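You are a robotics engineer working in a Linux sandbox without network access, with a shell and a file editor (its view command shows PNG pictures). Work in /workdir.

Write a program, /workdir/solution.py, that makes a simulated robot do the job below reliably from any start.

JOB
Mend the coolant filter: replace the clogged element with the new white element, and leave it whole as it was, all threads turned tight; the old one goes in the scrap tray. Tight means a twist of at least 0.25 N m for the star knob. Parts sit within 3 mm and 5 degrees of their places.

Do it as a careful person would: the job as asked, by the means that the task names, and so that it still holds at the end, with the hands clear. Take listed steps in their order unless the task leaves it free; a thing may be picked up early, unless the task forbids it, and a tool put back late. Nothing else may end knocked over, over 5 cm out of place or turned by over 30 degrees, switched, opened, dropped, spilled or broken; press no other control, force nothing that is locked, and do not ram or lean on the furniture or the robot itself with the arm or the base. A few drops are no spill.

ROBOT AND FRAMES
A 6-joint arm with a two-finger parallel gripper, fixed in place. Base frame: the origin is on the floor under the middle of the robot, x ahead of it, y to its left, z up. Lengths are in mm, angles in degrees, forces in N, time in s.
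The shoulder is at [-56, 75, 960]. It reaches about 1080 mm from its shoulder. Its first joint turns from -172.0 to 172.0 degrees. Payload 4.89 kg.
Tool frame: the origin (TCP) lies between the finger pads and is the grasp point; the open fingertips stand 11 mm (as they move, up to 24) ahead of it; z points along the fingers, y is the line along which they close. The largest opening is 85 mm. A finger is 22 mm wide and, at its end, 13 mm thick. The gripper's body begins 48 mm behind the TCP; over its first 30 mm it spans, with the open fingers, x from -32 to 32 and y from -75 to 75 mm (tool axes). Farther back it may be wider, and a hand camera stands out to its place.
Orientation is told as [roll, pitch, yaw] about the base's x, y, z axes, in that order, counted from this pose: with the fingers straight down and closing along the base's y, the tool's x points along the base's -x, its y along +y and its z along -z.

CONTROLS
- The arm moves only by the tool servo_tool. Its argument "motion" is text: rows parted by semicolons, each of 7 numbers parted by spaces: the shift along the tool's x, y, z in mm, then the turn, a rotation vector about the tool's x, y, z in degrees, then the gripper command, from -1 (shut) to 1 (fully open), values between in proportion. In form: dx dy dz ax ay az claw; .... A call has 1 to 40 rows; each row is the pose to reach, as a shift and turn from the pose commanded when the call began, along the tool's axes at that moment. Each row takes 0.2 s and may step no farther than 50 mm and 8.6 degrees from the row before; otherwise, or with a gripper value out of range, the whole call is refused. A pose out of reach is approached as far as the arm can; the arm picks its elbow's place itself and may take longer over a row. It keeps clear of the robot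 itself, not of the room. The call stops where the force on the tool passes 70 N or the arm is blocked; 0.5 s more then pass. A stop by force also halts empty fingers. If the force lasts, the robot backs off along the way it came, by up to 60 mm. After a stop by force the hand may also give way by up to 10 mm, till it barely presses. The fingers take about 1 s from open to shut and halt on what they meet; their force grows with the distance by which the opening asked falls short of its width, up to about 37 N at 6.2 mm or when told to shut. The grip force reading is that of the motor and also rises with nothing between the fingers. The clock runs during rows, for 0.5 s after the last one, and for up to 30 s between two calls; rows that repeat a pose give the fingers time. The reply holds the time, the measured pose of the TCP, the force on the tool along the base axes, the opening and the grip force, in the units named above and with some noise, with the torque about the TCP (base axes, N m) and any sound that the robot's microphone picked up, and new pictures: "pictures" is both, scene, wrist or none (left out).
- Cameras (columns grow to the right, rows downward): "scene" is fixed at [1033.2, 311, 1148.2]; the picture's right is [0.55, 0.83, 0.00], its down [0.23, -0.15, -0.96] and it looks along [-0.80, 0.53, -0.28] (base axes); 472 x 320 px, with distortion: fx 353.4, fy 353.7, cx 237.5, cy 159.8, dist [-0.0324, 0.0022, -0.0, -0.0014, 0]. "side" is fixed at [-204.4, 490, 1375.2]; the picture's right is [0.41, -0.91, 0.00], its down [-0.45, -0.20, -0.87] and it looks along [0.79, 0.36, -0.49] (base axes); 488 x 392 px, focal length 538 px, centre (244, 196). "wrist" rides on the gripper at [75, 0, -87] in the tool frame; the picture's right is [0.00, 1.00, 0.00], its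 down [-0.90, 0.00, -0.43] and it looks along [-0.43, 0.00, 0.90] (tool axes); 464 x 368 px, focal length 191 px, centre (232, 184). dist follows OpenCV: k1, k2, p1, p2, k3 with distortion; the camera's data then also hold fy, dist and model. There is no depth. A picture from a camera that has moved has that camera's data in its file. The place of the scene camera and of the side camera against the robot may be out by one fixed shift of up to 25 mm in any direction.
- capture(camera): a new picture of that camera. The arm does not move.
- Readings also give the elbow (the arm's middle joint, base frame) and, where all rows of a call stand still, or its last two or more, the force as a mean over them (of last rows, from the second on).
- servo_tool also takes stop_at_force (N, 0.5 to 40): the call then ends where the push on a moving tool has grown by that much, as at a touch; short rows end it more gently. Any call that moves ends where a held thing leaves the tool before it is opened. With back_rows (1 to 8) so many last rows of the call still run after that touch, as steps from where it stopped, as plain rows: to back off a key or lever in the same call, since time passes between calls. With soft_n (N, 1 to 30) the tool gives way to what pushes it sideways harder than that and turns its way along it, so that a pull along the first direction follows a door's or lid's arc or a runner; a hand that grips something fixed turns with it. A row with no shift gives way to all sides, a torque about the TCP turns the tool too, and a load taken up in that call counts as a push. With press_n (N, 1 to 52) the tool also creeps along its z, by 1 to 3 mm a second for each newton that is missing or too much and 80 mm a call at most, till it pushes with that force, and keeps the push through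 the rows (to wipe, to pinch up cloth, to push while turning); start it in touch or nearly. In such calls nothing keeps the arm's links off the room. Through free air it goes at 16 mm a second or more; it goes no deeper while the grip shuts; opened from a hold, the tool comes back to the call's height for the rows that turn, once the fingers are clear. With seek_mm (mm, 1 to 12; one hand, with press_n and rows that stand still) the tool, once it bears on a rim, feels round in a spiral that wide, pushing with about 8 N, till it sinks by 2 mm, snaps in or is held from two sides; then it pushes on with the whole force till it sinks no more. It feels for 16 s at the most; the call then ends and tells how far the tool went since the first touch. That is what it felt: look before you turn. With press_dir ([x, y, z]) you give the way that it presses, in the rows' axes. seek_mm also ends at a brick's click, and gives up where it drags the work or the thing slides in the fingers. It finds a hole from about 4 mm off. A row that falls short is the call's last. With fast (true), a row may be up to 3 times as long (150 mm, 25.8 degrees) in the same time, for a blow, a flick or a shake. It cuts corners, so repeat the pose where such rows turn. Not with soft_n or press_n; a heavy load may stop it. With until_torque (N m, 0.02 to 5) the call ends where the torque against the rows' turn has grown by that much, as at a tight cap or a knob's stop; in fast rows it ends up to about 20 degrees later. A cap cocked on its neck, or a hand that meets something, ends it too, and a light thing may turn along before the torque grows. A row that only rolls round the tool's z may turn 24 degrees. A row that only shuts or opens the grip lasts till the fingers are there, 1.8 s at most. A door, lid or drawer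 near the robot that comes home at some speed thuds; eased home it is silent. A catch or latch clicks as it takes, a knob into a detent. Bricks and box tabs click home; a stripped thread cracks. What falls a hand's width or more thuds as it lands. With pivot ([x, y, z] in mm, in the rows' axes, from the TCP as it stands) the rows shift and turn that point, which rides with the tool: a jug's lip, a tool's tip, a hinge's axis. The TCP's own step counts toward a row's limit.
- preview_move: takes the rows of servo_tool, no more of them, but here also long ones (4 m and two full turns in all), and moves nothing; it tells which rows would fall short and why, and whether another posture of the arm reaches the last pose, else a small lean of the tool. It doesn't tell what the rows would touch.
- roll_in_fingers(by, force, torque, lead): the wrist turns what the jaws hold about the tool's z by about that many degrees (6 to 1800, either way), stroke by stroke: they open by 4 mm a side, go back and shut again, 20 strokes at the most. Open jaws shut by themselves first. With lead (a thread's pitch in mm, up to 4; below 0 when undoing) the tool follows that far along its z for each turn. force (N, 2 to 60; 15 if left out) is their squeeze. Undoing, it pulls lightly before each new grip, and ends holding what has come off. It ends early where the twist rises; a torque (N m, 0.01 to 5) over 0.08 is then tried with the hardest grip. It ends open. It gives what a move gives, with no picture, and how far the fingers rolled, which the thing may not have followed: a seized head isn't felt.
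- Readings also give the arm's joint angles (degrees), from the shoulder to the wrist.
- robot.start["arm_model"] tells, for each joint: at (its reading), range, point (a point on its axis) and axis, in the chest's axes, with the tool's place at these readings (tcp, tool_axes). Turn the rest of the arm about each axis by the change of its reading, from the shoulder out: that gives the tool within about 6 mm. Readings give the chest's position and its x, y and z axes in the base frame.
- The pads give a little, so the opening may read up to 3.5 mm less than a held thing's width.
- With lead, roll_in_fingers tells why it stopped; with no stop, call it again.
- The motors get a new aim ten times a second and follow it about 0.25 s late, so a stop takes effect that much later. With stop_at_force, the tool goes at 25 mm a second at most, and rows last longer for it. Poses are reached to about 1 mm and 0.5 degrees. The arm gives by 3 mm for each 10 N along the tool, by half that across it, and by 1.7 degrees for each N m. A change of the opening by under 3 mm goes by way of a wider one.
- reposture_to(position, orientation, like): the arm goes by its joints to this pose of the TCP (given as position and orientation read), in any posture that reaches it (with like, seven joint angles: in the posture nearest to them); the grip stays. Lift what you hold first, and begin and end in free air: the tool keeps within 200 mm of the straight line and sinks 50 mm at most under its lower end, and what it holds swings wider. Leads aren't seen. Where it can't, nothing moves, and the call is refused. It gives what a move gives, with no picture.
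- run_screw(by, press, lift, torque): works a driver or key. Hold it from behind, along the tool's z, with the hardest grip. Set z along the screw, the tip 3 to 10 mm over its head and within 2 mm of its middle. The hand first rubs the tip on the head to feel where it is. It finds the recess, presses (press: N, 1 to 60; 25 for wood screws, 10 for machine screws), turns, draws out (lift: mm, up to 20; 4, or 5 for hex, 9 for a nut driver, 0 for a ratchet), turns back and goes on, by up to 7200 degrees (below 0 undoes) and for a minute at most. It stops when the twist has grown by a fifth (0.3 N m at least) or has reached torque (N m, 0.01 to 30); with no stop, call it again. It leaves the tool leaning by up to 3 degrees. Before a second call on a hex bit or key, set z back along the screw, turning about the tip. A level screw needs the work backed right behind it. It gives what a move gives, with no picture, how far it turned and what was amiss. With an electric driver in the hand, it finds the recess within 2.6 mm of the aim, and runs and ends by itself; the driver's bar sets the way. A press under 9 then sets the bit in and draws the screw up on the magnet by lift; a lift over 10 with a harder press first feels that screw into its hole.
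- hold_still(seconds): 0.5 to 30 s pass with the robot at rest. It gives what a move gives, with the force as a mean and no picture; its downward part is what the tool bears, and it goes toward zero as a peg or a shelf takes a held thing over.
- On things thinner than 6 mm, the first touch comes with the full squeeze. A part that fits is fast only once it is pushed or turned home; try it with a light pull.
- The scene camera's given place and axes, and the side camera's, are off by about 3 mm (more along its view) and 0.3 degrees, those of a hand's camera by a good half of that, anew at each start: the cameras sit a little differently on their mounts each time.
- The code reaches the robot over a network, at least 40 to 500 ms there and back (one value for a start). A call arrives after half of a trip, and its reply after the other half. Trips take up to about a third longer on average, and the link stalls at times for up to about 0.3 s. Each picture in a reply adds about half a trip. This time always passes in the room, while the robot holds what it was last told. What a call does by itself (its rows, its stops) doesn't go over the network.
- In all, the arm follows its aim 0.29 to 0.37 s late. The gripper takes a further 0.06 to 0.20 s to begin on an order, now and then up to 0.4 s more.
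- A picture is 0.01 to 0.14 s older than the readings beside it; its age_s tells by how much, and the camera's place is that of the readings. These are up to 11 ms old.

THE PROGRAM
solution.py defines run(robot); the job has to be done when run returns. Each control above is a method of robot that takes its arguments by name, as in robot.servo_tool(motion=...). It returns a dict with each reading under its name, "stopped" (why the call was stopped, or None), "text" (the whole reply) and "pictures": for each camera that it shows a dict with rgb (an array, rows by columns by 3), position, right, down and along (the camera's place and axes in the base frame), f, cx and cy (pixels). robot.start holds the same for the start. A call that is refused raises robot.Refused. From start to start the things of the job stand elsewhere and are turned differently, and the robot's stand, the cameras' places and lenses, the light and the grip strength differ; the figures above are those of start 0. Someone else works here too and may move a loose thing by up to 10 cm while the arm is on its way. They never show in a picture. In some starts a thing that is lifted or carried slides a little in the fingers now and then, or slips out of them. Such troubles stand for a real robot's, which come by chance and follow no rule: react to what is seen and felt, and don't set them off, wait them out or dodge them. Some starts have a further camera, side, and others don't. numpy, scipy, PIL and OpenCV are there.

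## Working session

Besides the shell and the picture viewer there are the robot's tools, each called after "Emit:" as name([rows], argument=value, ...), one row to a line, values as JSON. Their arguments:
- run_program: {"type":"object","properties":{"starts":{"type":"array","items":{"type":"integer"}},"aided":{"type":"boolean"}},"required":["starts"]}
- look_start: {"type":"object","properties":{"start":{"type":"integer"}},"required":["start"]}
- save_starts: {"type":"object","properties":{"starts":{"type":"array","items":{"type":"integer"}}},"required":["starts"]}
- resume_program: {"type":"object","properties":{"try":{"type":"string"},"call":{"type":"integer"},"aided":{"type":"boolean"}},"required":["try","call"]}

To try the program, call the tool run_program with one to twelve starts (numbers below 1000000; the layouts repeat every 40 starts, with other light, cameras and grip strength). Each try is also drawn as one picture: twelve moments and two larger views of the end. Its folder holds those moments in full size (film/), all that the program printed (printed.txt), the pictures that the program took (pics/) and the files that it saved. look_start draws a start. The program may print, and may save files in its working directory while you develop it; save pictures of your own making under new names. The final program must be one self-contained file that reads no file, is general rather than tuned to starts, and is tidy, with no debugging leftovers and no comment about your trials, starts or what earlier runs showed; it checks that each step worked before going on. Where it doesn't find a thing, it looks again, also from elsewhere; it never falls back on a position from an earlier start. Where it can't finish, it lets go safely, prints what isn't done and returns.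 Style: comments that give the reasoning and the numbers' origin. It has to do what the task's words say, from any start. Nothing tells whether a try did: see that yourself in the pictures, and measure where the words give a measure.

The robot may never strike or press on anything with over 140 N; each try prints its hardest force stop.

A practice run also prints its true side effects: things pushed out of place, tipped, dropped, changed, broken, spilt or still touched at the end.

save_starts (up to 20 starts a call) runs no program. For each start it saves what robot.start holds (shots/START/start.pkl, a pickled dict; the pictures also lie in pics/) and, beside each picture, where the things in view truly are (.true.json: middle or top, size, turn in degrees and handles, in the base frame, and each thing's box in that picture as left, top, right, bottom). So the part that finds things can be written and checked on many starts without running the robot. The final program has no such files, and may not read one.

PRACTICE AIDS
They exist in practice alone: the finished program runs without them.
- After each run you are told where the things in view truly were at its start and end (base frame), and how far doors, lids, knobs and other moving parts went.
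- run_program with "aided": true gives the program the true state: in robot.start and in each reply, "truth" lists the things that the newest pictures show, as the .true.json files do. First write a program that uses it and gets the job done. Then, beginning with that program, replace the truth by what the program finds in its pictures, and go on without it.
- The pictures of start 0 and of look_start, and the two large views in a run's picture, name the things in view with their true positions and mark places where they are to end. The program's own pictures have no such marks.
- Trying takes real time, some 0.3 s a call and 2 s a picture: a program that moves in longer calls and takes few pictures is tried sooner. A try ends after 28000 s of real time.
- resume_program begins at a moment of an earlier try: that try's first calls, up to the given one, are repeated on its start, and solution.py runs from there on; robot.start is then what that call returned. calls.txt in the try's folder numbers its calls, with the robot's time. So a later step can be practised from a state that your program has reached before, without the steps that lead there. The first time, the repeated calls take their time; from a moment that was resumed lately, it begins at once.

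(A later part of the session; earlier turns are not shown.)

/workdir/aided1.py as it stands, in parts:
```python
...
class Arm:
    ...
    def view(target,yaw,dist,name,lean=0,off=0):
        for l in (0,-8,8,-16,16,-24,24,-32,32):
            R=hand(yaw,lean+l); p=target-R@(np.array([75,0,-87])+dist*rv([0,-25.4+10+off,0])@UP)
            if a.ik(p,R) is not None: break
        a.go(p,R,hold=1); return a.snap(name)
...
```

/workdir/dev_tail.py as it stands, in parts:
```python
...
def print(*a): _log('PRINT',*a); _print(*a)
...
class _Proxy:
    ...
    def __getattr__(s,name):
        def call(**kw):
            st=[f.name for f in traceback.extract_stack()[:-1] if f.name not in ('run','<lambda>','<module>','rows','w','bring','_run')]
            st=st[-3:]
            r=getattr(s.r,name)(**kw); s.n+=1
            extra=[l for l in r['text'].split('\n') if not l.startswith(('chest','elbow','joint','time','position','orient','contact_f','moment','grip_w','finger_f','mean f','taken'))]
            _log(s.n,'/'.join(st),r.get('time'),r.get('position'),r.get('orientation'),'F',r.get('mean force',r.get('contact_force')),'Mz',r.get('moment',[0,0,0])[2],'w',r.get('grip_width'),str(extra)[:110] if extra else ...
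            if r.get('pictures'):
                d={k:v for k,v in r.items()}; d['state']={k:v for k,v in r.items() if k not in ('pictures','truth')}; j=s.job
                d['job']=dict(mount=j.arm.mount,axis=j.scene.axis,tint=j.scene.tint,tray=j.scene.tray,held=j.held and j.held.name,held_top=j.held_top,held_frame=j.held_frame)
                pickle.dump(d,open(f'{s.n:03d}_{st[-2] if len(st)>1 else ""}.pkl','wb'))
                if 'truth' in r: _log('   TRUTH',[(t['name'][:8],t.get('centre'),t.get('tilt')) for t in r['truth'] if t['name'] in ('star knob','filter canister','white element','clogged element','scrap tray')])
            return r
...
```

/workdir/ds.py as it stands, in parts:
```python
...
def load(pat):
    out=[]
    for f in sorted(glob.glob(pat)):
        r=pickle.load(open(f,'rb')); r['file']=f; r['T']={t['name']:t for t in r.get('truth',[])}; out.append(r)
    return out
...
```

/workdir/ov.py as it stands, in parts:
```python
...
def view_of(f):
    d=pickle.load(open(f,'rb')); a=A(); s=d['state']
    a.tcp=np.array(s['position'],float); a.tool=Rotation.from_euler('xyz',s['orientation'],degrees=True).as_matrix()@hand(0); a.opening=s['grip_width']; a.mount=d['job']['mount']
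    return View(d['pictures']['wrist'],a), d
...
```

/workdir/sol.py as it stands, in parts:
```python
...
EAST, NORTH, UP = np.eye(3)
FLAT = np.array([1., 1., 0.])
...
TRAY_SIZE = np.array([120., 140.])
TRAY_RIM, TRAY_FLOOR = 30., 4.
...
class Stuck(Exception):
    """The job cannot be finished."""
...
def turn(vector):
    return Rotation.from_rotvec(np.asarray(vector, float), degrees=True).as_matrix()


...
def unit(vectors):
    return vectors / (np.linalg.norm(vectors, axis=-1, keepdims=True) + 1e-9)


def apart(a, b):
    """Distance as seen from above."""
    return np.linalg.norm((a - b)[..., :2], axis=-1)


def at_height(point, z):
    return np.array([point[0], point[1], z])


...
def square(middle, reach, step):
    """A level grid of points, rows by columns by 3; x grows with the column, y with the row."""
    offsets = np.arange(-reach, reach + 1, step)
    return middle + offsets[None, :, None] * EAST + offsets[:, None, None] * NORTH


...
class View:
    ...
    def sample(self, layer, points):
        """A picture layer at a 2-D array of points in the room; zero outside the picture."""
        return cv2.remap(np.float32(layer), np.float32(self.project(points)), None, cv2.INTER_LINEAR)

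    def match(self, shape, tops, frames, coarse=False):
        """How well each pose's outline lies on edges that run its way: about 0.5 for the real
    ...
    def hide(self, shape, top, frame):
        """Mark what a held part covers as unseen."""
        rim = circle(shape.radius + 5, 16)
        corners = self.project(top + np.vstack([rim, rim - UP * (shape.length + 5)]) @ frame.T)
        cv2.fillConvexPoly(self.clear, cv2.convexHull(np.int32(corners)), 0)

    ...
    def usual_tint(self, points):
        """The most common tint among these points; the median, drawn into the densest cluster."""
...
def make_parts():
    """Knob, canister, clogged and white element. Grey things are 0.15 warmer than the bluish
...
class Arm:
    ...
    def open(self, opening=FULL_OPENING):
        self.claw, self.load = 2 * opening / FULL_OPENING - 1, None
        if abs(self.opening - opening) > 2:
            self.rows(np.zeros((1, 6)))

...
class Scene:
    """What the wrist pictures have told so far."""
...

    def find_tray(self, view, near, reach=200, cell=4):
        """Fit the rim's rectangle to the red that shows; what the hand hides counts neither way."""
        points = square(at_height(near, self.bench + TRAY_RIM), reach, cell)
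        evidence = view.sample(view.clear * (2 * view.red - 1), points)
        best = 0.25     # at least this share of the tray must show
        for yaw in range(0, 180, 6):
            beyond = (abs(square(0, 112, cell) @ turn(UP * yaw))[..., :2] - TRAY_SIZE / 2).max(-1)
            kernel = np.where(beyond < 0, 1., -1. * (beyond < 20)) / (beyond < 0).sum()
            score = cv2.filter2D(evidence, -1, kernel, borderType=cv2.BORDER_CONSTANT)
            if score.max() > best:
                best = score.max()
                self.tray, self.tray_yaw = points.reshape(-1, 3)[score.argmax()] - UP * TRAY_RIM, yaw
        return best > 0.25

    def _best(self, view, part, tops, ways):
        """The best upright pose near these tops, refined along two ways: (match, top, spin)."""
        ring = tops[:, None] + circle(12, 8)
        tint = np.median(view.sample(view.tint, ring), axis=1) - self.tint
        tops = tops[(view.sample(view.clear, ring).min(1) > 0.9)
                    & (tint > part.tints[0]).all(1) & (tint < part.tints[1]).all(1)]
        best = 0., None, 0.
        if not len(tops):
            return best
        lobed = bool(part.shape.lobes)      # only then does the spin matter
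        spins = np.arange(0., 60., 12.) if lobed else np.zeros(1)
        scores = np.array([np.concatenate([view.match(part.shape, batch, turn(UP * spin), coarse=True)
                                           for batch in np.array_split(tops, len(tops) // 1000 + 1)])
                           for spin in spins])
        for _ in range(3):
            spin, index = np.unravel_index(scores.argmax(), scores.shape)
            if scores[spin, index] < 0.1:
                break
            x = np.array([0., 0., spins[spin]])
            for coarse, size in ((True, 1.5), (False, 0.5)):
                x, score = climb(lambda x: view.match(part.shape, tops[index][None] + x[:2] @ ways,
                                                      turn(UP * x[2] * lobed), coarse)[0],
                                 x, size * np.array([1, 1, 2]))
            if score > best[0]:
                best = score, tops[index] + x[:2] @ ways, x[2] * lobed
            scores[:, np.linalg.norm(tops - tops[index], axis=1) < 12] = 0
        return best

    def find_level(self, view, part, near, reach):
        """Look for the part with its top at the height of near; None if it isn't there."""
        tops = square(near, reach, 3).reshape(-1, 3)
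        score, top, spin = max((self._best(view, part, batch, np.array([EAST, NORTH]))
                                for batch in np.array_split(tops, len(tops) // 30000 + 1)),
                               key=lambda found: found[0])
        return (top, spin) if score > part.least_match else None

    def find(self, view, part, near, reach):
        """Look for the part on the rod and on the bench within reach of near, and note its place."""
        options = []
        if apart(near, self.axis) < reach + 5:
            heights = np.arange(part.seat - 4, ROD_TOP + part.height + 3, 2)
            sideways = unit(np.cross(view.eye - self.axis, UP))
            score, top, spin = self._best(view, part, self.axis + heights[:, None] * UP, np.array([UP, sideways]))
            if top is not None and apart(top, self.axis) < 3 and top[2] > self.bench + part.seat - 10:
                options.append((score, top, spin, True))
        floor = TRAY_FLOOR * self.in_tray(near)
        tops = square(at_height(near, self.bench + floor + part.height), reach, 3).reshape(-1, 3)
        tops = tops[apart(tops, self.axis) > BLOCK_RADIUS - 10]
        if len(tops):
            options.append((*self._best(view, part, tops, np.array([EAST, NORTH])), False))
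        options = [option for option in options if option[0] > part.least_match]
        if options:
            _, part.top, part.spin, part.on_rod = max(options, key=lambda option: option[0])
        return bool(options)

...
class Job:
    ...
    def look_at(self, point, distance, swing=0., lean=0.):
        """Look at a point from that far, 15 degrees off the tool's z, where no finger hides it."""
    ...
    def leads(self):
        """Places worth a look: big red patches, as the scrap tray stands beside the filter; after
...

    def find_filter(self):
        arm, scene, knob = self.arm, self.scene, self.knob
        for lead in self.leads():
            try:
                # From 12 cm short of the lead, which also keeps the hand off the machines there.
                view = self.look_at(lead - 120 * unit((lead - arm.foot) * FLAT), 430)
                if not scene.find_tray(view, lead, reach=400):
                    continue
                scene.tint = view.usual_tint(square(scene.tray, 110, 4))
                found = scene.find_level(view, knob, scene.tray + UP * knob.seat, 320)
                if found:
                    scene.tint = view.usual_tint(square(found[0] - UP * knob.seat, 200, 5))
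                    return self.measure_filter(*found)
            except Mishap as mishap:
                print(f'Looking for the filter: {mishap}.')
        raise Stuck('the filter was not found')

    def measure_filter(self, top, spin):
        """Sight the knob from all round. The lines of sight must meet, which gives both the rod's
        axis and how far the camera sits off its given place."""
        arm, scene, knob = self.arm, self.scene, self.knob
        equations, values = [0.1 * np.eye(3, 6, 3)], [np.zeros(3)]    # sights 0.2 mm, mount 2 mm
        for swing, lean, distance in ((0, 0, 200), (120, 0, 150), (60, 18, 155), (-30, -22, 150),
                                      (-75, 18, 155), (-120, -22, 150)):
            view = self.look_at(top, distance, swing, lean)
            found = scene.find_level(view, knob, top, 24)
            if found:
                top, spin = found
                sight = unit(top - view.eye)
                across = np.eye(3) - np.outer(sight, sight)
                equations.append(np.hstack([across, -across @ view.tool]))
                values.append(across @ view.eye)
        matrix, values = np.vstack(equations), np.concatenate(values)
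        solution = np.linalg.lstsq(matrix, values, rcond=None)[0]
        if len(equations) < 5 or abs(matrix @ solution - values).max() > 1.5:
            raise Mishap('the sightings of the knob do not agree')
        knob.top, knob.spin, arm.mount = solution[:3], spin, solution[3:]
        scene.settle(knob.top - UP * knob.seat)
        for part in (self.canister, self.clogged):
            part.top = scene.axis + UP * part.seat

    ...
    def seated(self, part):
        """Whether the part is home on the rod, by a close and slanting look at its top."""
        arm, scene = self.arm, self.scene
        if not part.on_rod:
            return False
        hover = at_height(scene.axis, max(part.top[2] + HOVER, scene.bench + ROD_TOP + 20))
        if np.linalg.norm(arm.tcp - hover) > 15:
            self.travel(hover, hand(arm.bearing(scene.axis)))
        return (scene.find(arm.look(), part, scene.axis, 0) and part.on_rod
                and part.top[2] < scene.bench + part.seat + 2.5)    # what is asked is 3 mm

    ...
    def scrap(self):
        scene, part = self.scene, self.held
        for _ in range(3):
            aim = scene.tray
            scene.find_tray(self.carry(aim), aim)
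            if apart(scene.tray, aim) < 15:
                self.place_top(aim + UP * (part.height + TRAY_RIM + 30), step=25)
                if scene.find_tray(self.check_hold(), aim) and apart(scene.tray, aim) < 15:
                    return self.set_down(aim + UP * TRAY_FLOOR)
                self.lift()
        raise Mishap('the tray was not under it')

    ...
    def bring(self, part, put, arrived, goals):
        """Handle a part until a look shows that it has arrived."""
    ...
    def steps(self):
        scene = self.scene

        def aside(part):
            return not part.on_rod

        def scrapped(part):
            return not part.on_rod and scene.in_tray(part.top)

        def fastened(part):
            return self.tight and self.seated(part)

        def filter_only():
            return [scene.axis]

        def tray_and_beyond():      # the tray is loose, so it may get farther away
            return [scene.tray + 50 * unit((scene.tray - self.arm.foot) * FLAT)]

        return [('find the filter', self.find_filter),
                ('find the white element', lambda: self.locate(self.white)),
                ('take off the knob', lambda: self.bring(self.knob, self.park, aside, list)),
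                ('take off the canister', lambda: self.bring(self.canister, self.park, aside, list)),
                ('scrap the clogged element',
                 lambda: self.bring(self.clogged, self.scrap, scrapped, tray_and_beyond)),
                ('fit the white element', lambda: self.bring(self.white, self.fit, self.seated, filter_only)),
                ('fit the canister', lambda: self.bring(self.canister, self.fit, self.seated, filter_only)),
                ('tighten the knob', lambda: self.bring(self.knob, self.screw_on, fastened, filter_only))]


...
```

```bash
cd /workdir && python3 - <<'EOF'
s=open('sol.py').read()
def rep(a,b):
    global s
    assert s.count(a)==1,(s.count(a),a)
    s=s.replace(a,b)
a=s.index("    def find_tray("); b=s.index("    def _best(")
s=s[:a]+'''    def find_tray(self, view, near, reach=200, cell=4):
        """Fit the tray's rectangle: red inside counts for it, other colours inside and red just
        outside count against it, and what is hidden counts neither way."""
        points = square(at_height(near, self.bench + TRAY_RIM / 2), reach, cell)
        red, clear = view.sample(view.red * view.clear, points), view.sample(view.clear, points)
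        best = least = 0.25     # so much of the tray must show

        def total(layer, mask):
            return cv2.filter2D(layer, -1, np.float32(mask), borderType=cv2.BORDER_CONSTANT)

        for yaw in range(0, 180, 6):
            beyond = (abs(square(0, 112, cell) @ turn(UP * yaw))[..., :2] - TRAY_SIZE / 2).max(-1)
            inside = beyond < 0
            score = (total(2 * red - clear, inside) - total(red, ~inside & (beyond < 20))) / inside.sum()
            score -= apart(points, near) / 5000     # where part of it is hidden, the nearest fit wins
            if score.max() > best:
                best = score.max()
                self.tray, self.tray_yaw = at_height(points.reshape(-1, 3)[score.argmax()], self.bench), yaw
        return best > least

'''+s[b:]
rep("""        options = []
        if apart(near, self.axis) < reach + 5:
""","""        options = []
        if part.top is not None and apart(part.top, self.axis) < 30:    # it was last on or over the rod
""")
rep("""                options.append((score, top, spin, True))
""","""                options.append((score + 0.05, top, spin, True))     # rod and seat hide some edges
""")
rep("""            _, part.top, part.spin, part.on_rod = max(options, key=lambda option: option[0])
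""","""            _, part.top, spin, part.on_rod = max(options, key=lambda option: option[0])
            if part.shape.lobes:
                part.spin = spin
""")
a=s.index("    def find_filter("); b=s.index("    def measure_filter(")
s=s[:a]+'''    def find_filter(self):
        for lead in self.leads():
            # The hand stays 20 cm short of the lead, off the machines that may stand beyond it.
            for short, lean in ((30, -12), (150, 0)):
                try:
                    aim = lead - short * unit((lead - self.arm.foot) * FLAT)
                    found = self.spot_knob(self.look_at(aim, 440, lean=lean), lead)
                    if found:
                        return self.measure_filter(*found)
                except Mishap as mishap:
                    print(f'Looking for the filter: {mishap}.')
        raise Stuck('the filter was not found')

    def spot_knob(self, view, near):
        """The knob's top and spin, if it shows beside the tray. The leaflet has pictures of the
        knob too, so the canister's outline must show under it (about 0.23; by chance 0.05)."""
        scene, knob = self.scene, self.knob
        if not scene.find_tray(view, near, reach=400):
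            return None
        scene.tint = view.usual_tint(square(scene.tray, 110, 4))
        found = scene.find_level(view, knob, scene.tray + UP * knob.seat, 320)
        if not found or view.match(self.canister.shape, found[0][None] - UP * knob.height, np.eye(3))[0] < 0.12:
            return None
        scene.tint = view.usual_tint(square(found[0] - UP * knob.seat, 200, 5))
        return found

'''+s[b:]
rep('''        """Whether the part is home on the rod, by a close and slanting look at its top."""''',
    '''        """Whether the part is home on the rod, by a close and slanting look at its top. That tells
        the height to about 2 mm; a part caught on the rod's tip stands 10 mm high or more."""''')
rep("part.top[2] < scene.bench + part.seat + 2.5)    # what is asked is 3 mm","part.top[2] < scene.bench + part.seat + 4.5)")
open('sol.py','w').write(s)
d=open('dev_tail.py').read()
d=d.replace("str(extra)[:110] if extra else ''","str([e[:60] for e in extra]) if extra else ''")
open('dev_tail.py','w').write(d)
EOF
cat > t7.py <<'EOF'
from ov import *
import glob
E=[]
for f in sorted(glob.glob('runs/016_start*/*.pkl')):
    if 'start.pkl' in f or not('look_at' in f or 'check_hold' in f): continue
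    v,d=view_of(f); T={t['name']:np.array(t['centre']) for t in d['truth'] if 'centre' in t}
    st=pickle.load(open(f.rsplit('/',1)[0]+'/002_look_at.pkl','rb')); tr=[np.array(t['centre']) for t in st['truth'] if t['name']=='scrap tray'][0]
    j=d['job']
    if j['held']:
        p=[p for p in make_parts() if p.name==j['held']][0]; v.hide(p.shape,v.tcp+v.tool@j['held_top'],v.tool@j['held_frame'])
    sc=Scene(); ok=sc.find_tray(v,tr+np.random.uniform(-20,20,3))
    e=apart(sc.tray,tr) if ok else np.nan; E.append(e)
    if e>15: print(f,round(e),'dist',round(apart(v.eye,tr)))
E=np.array(E); print(len(E),np.isnan(E).mean(),np.nanpercentile(E,[50,90,99]))
EOF
time python3 t7.py
```

```text
runs/016_start1/092_check_hold.pkl 21 dist 406
runs/016_start10/114_check_hold.pkl 16 dist 88
runs/016_start12/090_check_hold.pkl 15 dist 219
runs/016_start12/115_check_hold.pkl 16 dist 93
runs/016_start2/010_look_at.pkl 17 dist 253
runs/016_start23/010_look_at.pkl 18 dist 259
runs/016_start23/012_look_at.pkl 16 dist 163
runs/016_start23/090_check_hold.pkl 15 dist 407
runs/016_start23/111_check_hold.pkl 15 dist 113
runs/016_start23/113_check_hold.pkl 15 dist 113
runs/016_start23/126_check_hold.pkl 17 dist 196
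runs/016_start23/151_check_hold.pkl 72 dist 406
runs/016_start38/074_check_hold.pkl 21 dist 329
runs/016_start38/116_check_hold.pkl 18 dist 83
runs/016_start4/022_look_at.pkl 35 dist 486
runs/016_start4/161_check_hold.pkl 19 dist 435
runs/016_start4/176_check_hold.pkl 21 dist 440
runs/016_start4/183_check_hold.pkl 22 dist 565
runs/016_start4/198_check_hold.pkl 23 dist 569
runs/016_start4/199_check_hold.pkl 22 dist 569
runs/016_start4/201_check_hold.pkl 17 dist 464
runs/016_start4/216_check_hold.pkl 20 dist 443
runs/016_start4/217_check_hold.pkl 17 dist 443
runs/016_start6/090_check_hold.pkl 17 dist 403
runs/016_start7/092_check_hold.pkl 22 dist 438
runs/016_start8/010_look_at.pkl 18 dist 257
runs/016_start8/073_check_hold.pkl 18 dist 270
runs/016_start8/113_check_hold.pkl 17 dist 106
runs/016_start8/115_check_hold.pkl 15 dist 111
runs/016_start9/090_check_hold.pkl 16 dist 221
439 0.23006833712984054 [ 6.18053312 14.65676097 22.28346485]
real	5m18.555s
user	5m10.335s
sys	0m6.583s
```

```bash
cd /workdir && python3 - <<'EOF'
s=open('sol.py').read()
def rep(a,b):
    global s
    assert s.count(a)==1,(s.count(a),a)
    s=s.replace(a,b)
rep("""            if apart(scene.tray, aim) < 15:
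""","""            if apart(scene.tray, aim) < 25:     # the element has 35 mm to spare on each side
""")
rep("and apart(scene.tray, aim) < 15:","and apart(scene.tray, aim) < 25:")
rep("""                ('tighten the knob', lambda: self.bring(self.knob, self.screw_on, fastened, filter_only))]
""","""                ('tighten the knob', lambda: self.bring(self.knob, self.screw_on, fastened, filter_only)),
                ('check that the clogged element is still in the tray', scrap_clogged)]
""")
rep("""                ('scrap the clogged element',
                 lambda: self.bring(self.clogged, self.scrap, scrapped, tray_and_beyond)),
""","""                ('scrap the clogged element', scrap_clogged),
""")
rep("""        return [('find the filter', self.find_filter),
""","""        def scrap_clogged():
            self.bring(self.clogged, self.scrap, scrapped, tray_and_beyond)

        return [('find the filter', self.find_filter),
""")
open('sol.py','w').write(s)
EOF
cat sol.py dev_tail.py > solution.py; python3 -c "import solution"
```

```text
(no output)
```

Emit:
run_program(starts=[44,53,54,55,56,57,58,59,60,61,62,64], aided=true)

```text
start 44: the program ran to its end; ended at 467 s after 215 calls; force stops 0; side effects: none; picture: runs/017_start44/film.png
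truly, at the start (base frame, mm): white element middle [168.0, 699.0, 776.0], turned 155.0 degrees; filter canister middle [330.0, 695.0, 827.0], turned 0.0 degrees; star knob middle [330.0, 695.0, 887.0], turned 0.0 degrees; filter scrap tray top [500.0, 705.0, 744.0], turned 0.0 degrees
truly, at the end (base frame, mm): white element middle [329.0, 696.0, 822.0], turned 144.0 degrees; filter canister middle [331.0, 696.0, 827.0], turned -7.0 degrees; star knob middle [330.0, 695.0, 887.0], turned -145.0 degrees; clogged element middle [506.0, 710.0, 780.0], turned -11.0 degrees; filter scrap tray top [500.0, 705.0, 744.0], turned 0.0 degrees; scrap tray middle [500.0, 705.0, 755.0], turned 0.0 degrees; yellow-ringed collet middle [415.0, 895.0, 760.0], turned -2.0 degrees
The filter is mended.

start 53: the program ran to its end; ended at 434 s after 211 calls; force stops 0; side effects: none; picture: runs/017_start53/film.png
truly, at the start (base frame, mm): white element middle [387.0, 609.0, 776.0], turned -45.0 degrees; filter canister middle [380.0, 695.0, 827.0], turned 0.0 degrees; star knob middle [380.0, 695.0, 887.0], turned 0.0 degrees; filter scrap tray top [550.0, 705.0, 744.0], turned 0.0 degrees
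truly, at the end (base frame, mm): white element middle [380.0, 695.0, 822.0], turned -41.0 degrees; filter canister middle [379.0, 695.0, 827.0], turned -1.0 degrees; star knob middle [380.0, 695.0, 887.0], turned -149.0 degrees; clogged element middle [545.0, 710.0, 780.0], turned -10.0 degrees; filter scrap tray top [550.0, 705.0, 744.0], turned 0.0 degrees; scrap tray middle [550.0, 705.0, 755.0], turned 0.0 degrees; yellow-ringed collet middle [465.0, 895.0, 760.0], turned -2.0 degrees
The filter is mended.

start 54: the program ran to its end; ended at 433 s after 210 calls; force stops 0; side effects: none; picture: runs/017_start54/film.png
truly, at the start (base frame, mm): white element middle [263.0, 664.0, 776.0], turned -141.0 degrees; filter canister middle [380.0, 645.0, 827.0], turned 0.0 degrees; star knob middle [380.0, 645.0, 887.0], turned 0.0 degrees; filter scrap tray top [550.0, 655.0, 744.0], turned 0.0 degrees
truly, at the end (base frame, mm): white element middle [380.0, 646.0, 822.0], turned -135.0 degrees; filter canister middle [381.0, 646.0, 827.0], turned -2.0 degrees; star knob middle [380.0, 645.0, 887.0], turned -151.0 degrees; clogged element middle [547.0, 657.0, 780.0], turned -10.0 degrees; filter scrap tray top [550.0, 655.0, 744.0], turned 0.0 degrees; scrap tray middle [550.0, 655.0, 755.0], turned 0.0 degrees; yellow-ringed collet middle [465.0, 845.0, 760.0], turned -2.0 degrees
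The filter is mended.

start 55: the program ran to its end; ended at 453 s after 214 calls; force stops 0; side effects: none; picture: runs/017_start55/film.png
truly, at the start (base frame, mm): white element middle [237.0, 610.0, 776.0], turned 63.0 degrees; filter canister middle [430.0, 645.0, 827.0], turned 0.0 degrees; star knob middle [430.0, 645.0, 887.0], turned 0.0 degrees; filter scrap tray top [600.0, 655.0, 744.0], turned 0.0 degrees
truly, at the end (base frame, mm): white element middle [429.0, 646.0, 822.0], turned 49.0 degrees; filter canister middle [430.0, 645.0, 827.0], turned 15.0 degrees; star knob middle [430.0, 645.0, 887.0], turned -154.0 degrees; clogged element middle [596.0, 659.0, 780.0], turned -9.0 degrees; filter scrap tray top [600.0, 655.0, 744.0], turned 0.0 degrees; scrap tray middle [600.0, 655.0, 755.0], turned 0.0 degrees; yellow-ringed collet middle [515.0, 845.0, 760.0], turned -2.0 degrees
The filter is mended.

start 56: the program ran to its end; ended at 438 s after 196 calls; force stops 0; side effects: none; picture: runs/017_start56/film.png
truly, at the start (base frame, mm): white element middle [845.0, 71.0, 776.0], turned 102.0 degrees; filter canister middle [866.0, 187.0, 827.0], turned -45.0 degrees; star knob middle [866.0, 187.0, 887.0], turned -45.0 degrees; filter scrap tray top [993.0, 74.0, 744.0], turned -45.0 degrees
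truly, at the end (base frame, mm): white element middle [865.0, 187.0, 822.0], turned 103.0 degrees; filter canister middle [709.0, 379.0, 789.0], turned -42.0 degrees; star knob middle [758.0, 264.0, 753.0], turned 171.0 degrees; clogged element middle [996.0, 78.0, 780.0], turned -53.0 degrees; filter scrap tray top [994.0, 74.0, 744.0], turned -45.0 degrees; black air tube middle [669.0, 401.0, 743.0]; black tube plug middle [778.0, 482.0, 747.0], turned -45.0 degrees; red-ringed collet middle [856.0, 396.0, 760.0], turned -47.0 degrees; green air tube middle [622.0, 455.0, 743.0]; black tube plug middle [751.0, 509.0, 747.0], turned -45.0 degrees; green tube plug middle [727.0, 533.0, 747.0], turned -45.0 degrees; green tube plug middle [700.0, 560.0, 747.0], turned -45.0 degrees; yellow-ringed collet middle [1068.0, 269.0, 760.0], turned -47.0 degrees; filter leaflet middle [1124.0, 448.0, 873.0], turned -38.0 degrees
The white element: it slipped out of the fingers; looking again.
The white element: it slipped out of the fingers; looking again.
The canister: it is no longer where it was; looking again.
The canister: it is no longer where it was; looking again.
The canister: it is no longer where it was; looking again.
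The canister: it is no longer where it was; looking again.
The canister: it is no longer where it was; looking again.
The canister: it is no longer where it was; looking again.
Stopped, as 6 attempts with the canister failed. Not done: fit the canister, tighten the knob, check that the clogged element is still in the tray.

start 57: the program ran to its end; ended at 622 s after 290 calls; force stops 0; side effects: none; picture: runs/017_start57/film.png
truly, at the start (base frame, mm): white element middle [387.0, 802.0, 776.0], turned -142.0 degrees; filter canister middle [380.0, 645.0, 827.0], turned 0.0 degrees; star knob middle [380.0, 645.0, 887.0], turned 0.0 degrees; filter scrap tray top [550.0, 655.0, 744.0], turned 0.0 degrees
truly, at the end (base frame, mm): white element middle [380.0, 644.0, 822.0], turned -77.0 degrees; filter canister middle [380.0, 646.0, 827.0], turned 16.0 degrees; star knob middle [380.0, 645.0, 887.0], turned -150.0 degrees; clogged element middle [548.0, 654.0, 780.0], turned -10.0 degrees; filter scrap tray top [550.0, 655.0, 744.0], turned 0.0 degrees; scrap tray middle [550.0, 655.0, 755.0], turned 0.0 degrees; yellow-ringed collet middle [465.0, 845.0, 760.0], turned -2.0 degrees
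The white element: it slipped out of the fingers; looking again.
The white element: it does not go down over the rod; looking again.
The white element: it does not go down over the rod; looking again.
The filter is mended.

start 58: the program ran to its end; ended at 509 s after 216 calls; force stops 0; side effects: none; picture: runs/017_start58/film.png
truly, at the start (base frame, mm): white element middle [480.0, 597.0, 776.0], turned -110.0 degrees; filter canister middle [530.0, 695.0, 827.0], turned 0.0 degrees; star knob middle [530.0, 695.0, 887.0], turned 0.0 degrees; filter scrap tray top [700.0, 705.0, 744.0], turned 0.0 degrees
truly, at the end (base frame, mm): white element middle [530.0, 694.0, 822.0], turned -109.0 degrees; filter canister middle [530.0, 696.0, 827.0], turned -1.0 degrees; star knob middle [530.0, 695.0, 887.0], turned -175.0 degrees; clogged element middle [696.0, 707.0, 780.0], turned -8.0 degrees; filter scrap tray top [700.0, 705.0, 744.0], turned 0.0 degrees; scrap tray middle [700.0, 705.0, 755.0], turned 0.0 degrees; yellow-ringed collet middle [615.0, 895.0, 760.0], turned -2.0 degrees; red-ringed collet middle [375.0, 835.0, 760.0], turned -2.0 degrees
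The filter is mended.

start 59: the program ran to its end; ended at 434 s after 216 calls; force stops 0; side effects: none; picture: runs/017_start59/film.png
truly, at the start (base frame, mm): white element middle [279.0, 815.0, 776.0], turned 124.0 degrees; filter canister middle [430.0, 745.0, 827.0], turned 0.0 degrees; star knob middle [430.0, 745.0, 887.0], turned 0.0 degrees; filter scrap tray top [600.0, 755.0, 744.0], turned 0.0 degrees; black air tube middle [140.0, 757.0, 743.0]
truly, at the end (base frame, mm): white element middle [431.0, 744.0, 822.0], turned 125.0 degrees; filter canister middle [431.0, 745.0, 827.0], turned -1.0 degrees; star knob middle [430.0, 745.0, 887.0], turned -151.0 degrees; clogged element middle [598.0, 757.0, 780.0], turned -10.0 degrees; filter scrap tray top [601.0, 756.0, 744.0], turned 0.0 degrees; scrap tray middle [601.0, 756.0, 755.0], turned 0.0 degrees; yellow-ringed collet middle [515.0, 945.0, 760.0], turned -2.0 degrees
The filter is mended.

start 60: the program ran to its end; ended at 462 s after 216 calls; force stops 0; side effects: none; picture: runs/017_start60/film.png
truly, at the start (base frame, mm): white element middle [311.0, 707.0, 776.0], turned -43.0 degrees; filter canister middle [480.0, 695.0, 827.0], turned 0.0 degrees; star knob middle [480.0, 695.0, 887.0], turned 0.0 degrees; filter scrap tray top [650.0, 705.0, 744.0], turned 0.0 degrees; brass valve lever middle [822.0, -40.0, 873.0], turned to 0.0 degrees (shut 0.0, open 90.0); brass valve middle [834.0, -25.0, 872.0], turned -130.0 degrees
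truly, at the end (base frame, mm): white element middle [479.0, 695.0, 822.0], turned -48.0 degrees; filter canister middle [480.0, 696.0, 827.0], turned 4.0 degrees; star knob middle [480.0, 695.0, 887.0], turned -156.0 degrees; clogged element middle [646.0, 707.0, 780.0], turned -8.0 degrees; filter scrap tray top [650.0, 705.0, 744.0], turned 0.0 degrees; scrap tray middle [650.0, 705.0, 755.0], turned 0.0 degrees; yellow-ringed collet middle [565.0, 895.0, 760.0], turned -2.0 degrees
truly, parts that move: brass valve lever turns from 0 (shut) to 90 (open) degrees: 0 at the start, 0 to 0 on the way, 0 at the end
The filter is mended.

start 61: the program ran to its end; ended at 496 s after 213 calls; force stops 0; side effects: none; picture: runs/017_start61/film.png
truly, at the start (base frame, mm): white element middle [533.0, 726.0, 776.0], turned -33.0 degrees; filter canister middle [530.0, 595.0, 827.0], turned 0.0 degrees; star knob middle [530.0, 595.0, 887.0], turned 0.0 degrees; filter scrap tray top [700.0, 605.0, 744.0], turned 0.0 degrees
truly, at the end (base frame, mm): white element middle [531.0, 596.0, 822.0], turned -38.0 degrees; filter canister middle [531.0, 595.0, 827.0], turned 15.0 degrees; star knob middle [530.0, 595.0, 887.0], turned -161.0 degrees; clogged element middle [697.0, 610.0, 780.0], turned -8.0 degrees; filter scrap tray top [700.0, 605.0, 744.0], turned 0.0 degrees; scrap tray middle [700.0, 605.0, 755.0], turned 0.0 degrees; yellow-ringed collet middle [615.0, 795.0, 760.0], turned -2.0 degrees; red-ringed collet middle [375.0, 735.0, 760.0], turned -2.0 degrees
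The filter is mended.

start 62: the program ran to its end; ended at 467 s after 214 calls; force stops 0; side effects: none; picture: runs/017_start62/film.png
truly, at the start (base frame, mm): white element middle [192.0, 722.0, 776.0], turned 141.0 degrees; filter canister middle [380.0, 745.0, 827.0], turned 0.0 degrees; star knob middle [380.0, 745.0, 887.0], turned 0.0 degrees; filter scrap tray top [550.0, 755.0, 744.0], turned 0.0 degrees
truly, at the end (base frame, mm): white element middle [381.0, 745.0, 822.0], turned 129.0 degrees; filter canister middle [381.0, 745.0, 827.0], turned 15.0 degrees; star knob middle [380.0, 745.0, 887.0], turned -147.0 degrees; clogged element middle [547.0, 758.0, 780.0], turned -15.0 degrees; filter scrap tray top [550.0, 755.0, 744.0], turned 0.0 degrees; scrap tray middle [550.0, 755.0, 755.0], turned 0.0 degrees; yellow-ringed collet middle [465.0, 945.0, 760.0], turned -2.0 degrees
The filter is mended.

start 64: the program ran to its end; ended at 469 s after 213 calls; force stops 0; side effects: none; picture: runs/017_start64/film.png
truly, at the start (base frame, mm): white element middle [487.0, 567.0, 776.0], turned 24.0 degrees; filter canister middle [430.0, 645.0, 827.0], turned 0.0 degrees; star knob middle [430.0, 645.0, 887.0], turned 0.0 degrees; filter scrap tray top [600.0, 655.0, 744.0], turned 0.0 degrees
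truly, at the end (base frame, mm): white element middle [429.0, 646.0, 822.0], turned 15.0 degrees; filter canister middle [429.0, 644.0, 827.0], turned 30.0 degrees; star knob middle [430.0, 645.0, 887.0], turned -157.0 degrees; clogged element middle [597.0, 655.0, 780.0], turned -9.0 degrees; filter scrap tray top [600.0, 655.0, 744.0], turned 0.0 degrees; scrap tray middle [600.0, 655.0, 755.0], turned 0.0 degrees; yellow-ringed collet middle [515.0, 845.0, 760.0], turned -2.0 degrees
The filter is mended.
```

```bash
cd /workdir && cat > lg.py <<'EOF'
import sys,re
# lg.py RUN FROM TO [truthname]
L=open(f'runs/{sys.argv[1]}/log.txt').read().split('\n'); a,b=int(sys.argv[2]),int(sys.argv[3]); want=sys.argv[4] if len(sys.argv)>4 else ''
n=0
for l in L:
    m=re.match(r'(\d+) ',l)
    if m: n=int(m.group(1))
    if not a<=n<=b or 'find_tray' in l: continue
    if 'TRUTH' in l:
        l='   T '+' '.join(x for x in re.findall(r"\('[^)]*\)",l) if want in x)
    elif '> find' in l and want and want.split()[0][:4] not in l and not (want=='filter' and 'canister' in l): continue
    l=l.replace('np.float64','').replace('array','').replace('_run_code/','').replace('_run_module_as_main/','')
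    l=re.sub(r' cpu \S+','',l); l=re.sub(r'Mz \S+ ','',l) if 'screw' not in l else l
    print(l[:210])
EOF
grep -n PRINT runs/017_start56/log.txt | head -4; python3 lg.py 017_start56 122 162 white
```

```text
214:PRINT The white element: it slipped out of the fingers; looking again.
235:PRINT The white element: it slipped out of the fingers; looking again.
294:PRINT The canister: it is no longer where it was; looking again.
311:PRINT The canister: it is no longer where it was; looking again.
122 survey/look_at/look 276.7 [807.9, 66.3, 1076.8] [0.0, 0.0, 4.8] F [-0.02, -0.3, 0.38] w 63.2 
   T ('white el', [845.0, 71.0, 776.0], 0)
   > find ('white element', True, 9, ([846.2,  71.7, 811.2]), 0.0, False, 0.55)
   > find ('white element', True, 130, ([846.1,  71.8, 811.2]), 0.0, False, 0.55)
   > posture ('white element', 0, 0, 'room', (13.3))
123 grip/travel/move 280.4 [847.3, 72.4, 943.2] [-0.1, 0.0, 5.3] F [0.0, -0.1, -0.1] w 63.2 
124 grip/travel/move 282.0 [843.3, 71.5, 848.6] [0.0, 0.0, 5.3] F [0.5, -0.3, -0.1] w 63.2 
125 grip/look 283.1 [843.3, 71.5, 848.9] [-0.1, -0.1, 5.3] F [-0.06, -0.09, -0.08] w 63.2 
   T ('white el', [845.0, 71.0, 776.0], 0)
   > find ('white element', True, 9, ([845.9,  71.6, 811.2]), 0.0, False, 0.46)
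126 grip/move 286.3 [847.3, 72.2, 800.9] [0.4, 0.0, 5.3] F [-0.2, -0.1, 0.2] w 63.2 
127 grip/shut 288.6 [847.2, 72.2, 801.2] [0.5, 0.0, 5.3] F [-0.14, 0.1, -0.13] w 39.8 
128 lift/rise/move 290.8 [846.7, 72.4, 903.9] [0.4, 0.2, 5.3] F [-0.4, 0.4, 0.5] w 0.0 ['stopped in row 7: the held thing left the tool; the commande']
PRINT The white element: it slipped out of the fingers; looking again.
129 recover/open 292.9 [846.9, 72.5, 902.8] [0.4, 0.2, 5.3] F [0.03, 0.05, 0.06] w 60.3 
130 recover/rise/move 294.4 [846.3, 72.1, 944.2] [0.4, 0.2, 5.3] F [-0.3, 0.2, 0.0] w 60.3 
131 survey/look_at/move 296.2 [808.4, 69.5, 1076.5] [-0.2, -0.1, 5.3] F [0.4, -0.3, -0.2] w 60.3 
132 survey/look_at/look 297.3 [808.7, 69.5, 1076.5] [-0.2, 0.0, 5.3] F [0.0, 0.31, -0.09] w 60.3 
   T ('white el', [842.0, 75.0, 776.0], 0)
   > find ('white element', True, 9, ([843.3,  74.9, 811.2]), 0.0, False, 0.56)
   > find ('white element', True, 130, ([843.3,  74.9, 811.2]), 0.0, False, 0.56)
   > posture ('white element', 0, 0, 'room', (10.3))
133 grip/travel/move 302.1 [843.2, 73.9, 944.9] [-0.1, 0.1, 5.3] F [-0.3, 0.5, 0.7] w 62.3 
134 grip/travel/move 303.6 [844.3, 75.5, 846.5] [0.4, -0.2, 5.3] F [0.1, -0.1, -0.3] w 62.3 
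135 grip/look 304.7 [844.3, 75.3, 846.7] [0.5, -0.2, 5.3] F [0.0, 0.13, 0.24] w 62.3 
   T ('white el', [842.0, 75.0, 776.0], 0)
   > find ('white element', True, 9, ([843.3,  74.5, 811.2]), 0.0, False, 0.42)
136 grip/move 307.9 [843.4, 74.8, 800.5] [0.0, -0.2, 5.8] F [0.1, -0.6, 0.5] w 62.3 
137 grip/shut 310.2 [843.3, 74.9, 800.7] [-0.3, -0.2, 5.8] F [0.0, -0.25, 1.33] w 38.5 
138 lift/rise/move 312.9 [843.9, 74.9, 960.7] [-0.4, 0.2, 5.8] F [-0.2, 0.8, 0.0] w 0.0 ['stopped in row 9: the held thing left the tool; the commande']
PRINT The white element: it slipped out of the fingers; looking again.
139 recover/open 314.9 [844.2, 74.8, 960.8] [-0.4, 0.2, 5.8] F [0.16, 0.04, -0.17] w 59.9 
140 survey/look_at/move 316.6 [802.8, 71.7, 1076.9] [-0.1, -0.2, 5.4] F [0.4, -0.2, 0.0] w 59.9 
141 survey/look_at/look 317.7 [802.7, 71.6, 1077.3] [-0.1, -0.2, 5.4] F [0.13, 0.18, -0.63] w 59.9 
   T ('white el', [845.0, 85.0, 776.0], 0)
   > find ('white element', True, 9, ([845.2,  85.3, 811.2]), 0.0, False, 0.55)
   > find ('white element', True, 130, ([845.1,  85.7, 811.2]), 0.0, False, 0.54)
   > posture ('white element', 15, 0, 'room', (13.3))
142 grip/open 322.3 [802.6, 71.6, 1077.3] [-0.1, -0.2, 5.4] F [-0.26, 0.16, 0.07] w 62.3 
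143 grip/travel/move 324.1 [845.9, 82.9, 946.3] [0.1, -0.1, 21.2] F [0.0, -0.3, 0.4] w 62.3 
144 grip/travel/move 325.6 [844.4, 88.5, 845.3] [0.1, 0.1, 21.2] F [0.4, 0.7, 0.0] w 62.3 
145 grip/look 326.7 [844.3, 88.3, 845.5] [0.1, 0.0, 21.2] F [0.11, -0.1, 0.19] w 62.3 
   T ('white el', [845.0, 85.0, 776.0], 0)
   > find ('white element', True, 9, ([845.6,  85.6, 811.2]), 0.0, False, 0.42)
146 grip/move 329.8 [846.0, 85.5, 800.6] [0.1, 0.0, 21.2] F [0.8, 0.3, 0.2] w 62.3 
147 grip/shut 332.1 [846.0, 85.4, 800.7] [0.0, 0.0, 21.2] F [0.02, 0.03, 0.15] w 40.1 
148 lift/rise/move 334.9 [846.3, 85.4, 974.2] [0.0, 0.0, 21.2] F [-1.2, 0.0, -0.9] w 40.1 
149 lift/check_hold/look 336.0 [846.3, 85.4, 974.0] [0.0, 0.0, 21.2] F [0.01, 0.25, -0.22] w 40.1 
   T ('white el', [845.0, 85.0, 950.0], 0)
   > check_hold ('white element', ([  0.3,   0. , -10.5]), (0.0), ([846. ,  85.3, 984.5]))
   > posture ('white element', 0, 0, 'room', (38.5))
150 carry/place_top/move 339.3 [867.7, 187.0, 974.7] [-0.3, 0.1, 13.2] F [0.6, -0.5, -0.5] w 40.1 
151 carry/check_hold/look 341.3 [867.4, 188.0, 974.7] [-0.3, 0.1, 13.2] F [0.26, 0.06, -0.17] w 40.1 
   T ('white el', [866.0, 188.0, 950.0], 0)
   > check_hold ('white element', ([  0.3,   0. , -10.5]), (0.0), ([867.1, 188. , 985.2]))
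152 thread_on_rod/place_top/move 343.7 [867.5, 187.0, 952.7] [-0.3, 0.1, 13.2] F [0.4, -0.6, 0.1] w 40.1 
153 thread_on_rod/place_top/move 349.2 [866.5, 187.9, 846.5] [-0.3, 0.1, 13.2] F [0.1, -0.5, 1.7] w 40.1 ['stopped in row 3: the force on the tool changed by as much a']
154 thread_on_rod/check_hold/look 350.4 [866.5, 187.9, 846.5] [-0.2, 0.1, 13.2] F [-0.04, -0.18, 2.69] w 40.1 
   T ('white el', [865.0, 187.0, 822.0], 0)
   > check_hold ('white element', ([  0.3,   0. , -10.5]), (0.0), ([866.2, 187.9, 857. ]))
155 fit/release/open 352.9 [866.3, 188.0, 845.1] [-0.2, 0.1, 13.2] F [-0.13, 0.1, 0.79] w 61.8 
156 release/rise/move 354.4 [866.1, 188.6, 892.0] [-0.3, 0.0, 13.2] F [0.7, 0.0, 0.1] w 61.8 
157 look 355.5 [866.2, 188.5, 892.1] [-0.2, 0.1, 13.2] F [0.21, 0.22, -0.23] w 61.8 
   T ('white el', [865.0, 187.0, 822.0], 0)
   > find ('white element', True, 12, ([866.2, 188.1, 857.5]), 0.0, True, 0.35)
158 seated/look 357.1 [866.1, 188.5, 892.0] [-0.2, 0.1, 13.2] F [0.3, 0.04, 0.2] w 61.8 
   T ('white el', [865.0, 187.0, 822.0], 0)
   > find ('white element', True, 0, ([866.2, 188. , 857.5]), 0.0, True, 0.33)
159 look_at/rise/move 359.3 [864.9, 188.3, 943.0] [-0.2, 0.0, 13.2] F [0.3, 0.1, -0.1] w 61.8 
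160 survey/look_at/move 361.8 [675.2, 363.1, 1078.3] [-0.2, 0.0, 30.3] F [-0.4, -0.7, 0.4] w 61.8 
161 survey/look_at/look 362.9 [675.7, 362.8, 1078.0] [-0.1, 0.0, 30.3] F [-0.15, 0.26, -0.11] w 61.8 
   T ('white el', [865.0, 187.0, 822.0], 0)
   > posture ('canister', 0, 0, 'room', (17.7))
162 grip/open 367.2 [675.7, 362.8, 1078.0] [-0.1, 0.0, 30.3] F [-0.06, 0.16, -0.02] w 78.0 
```

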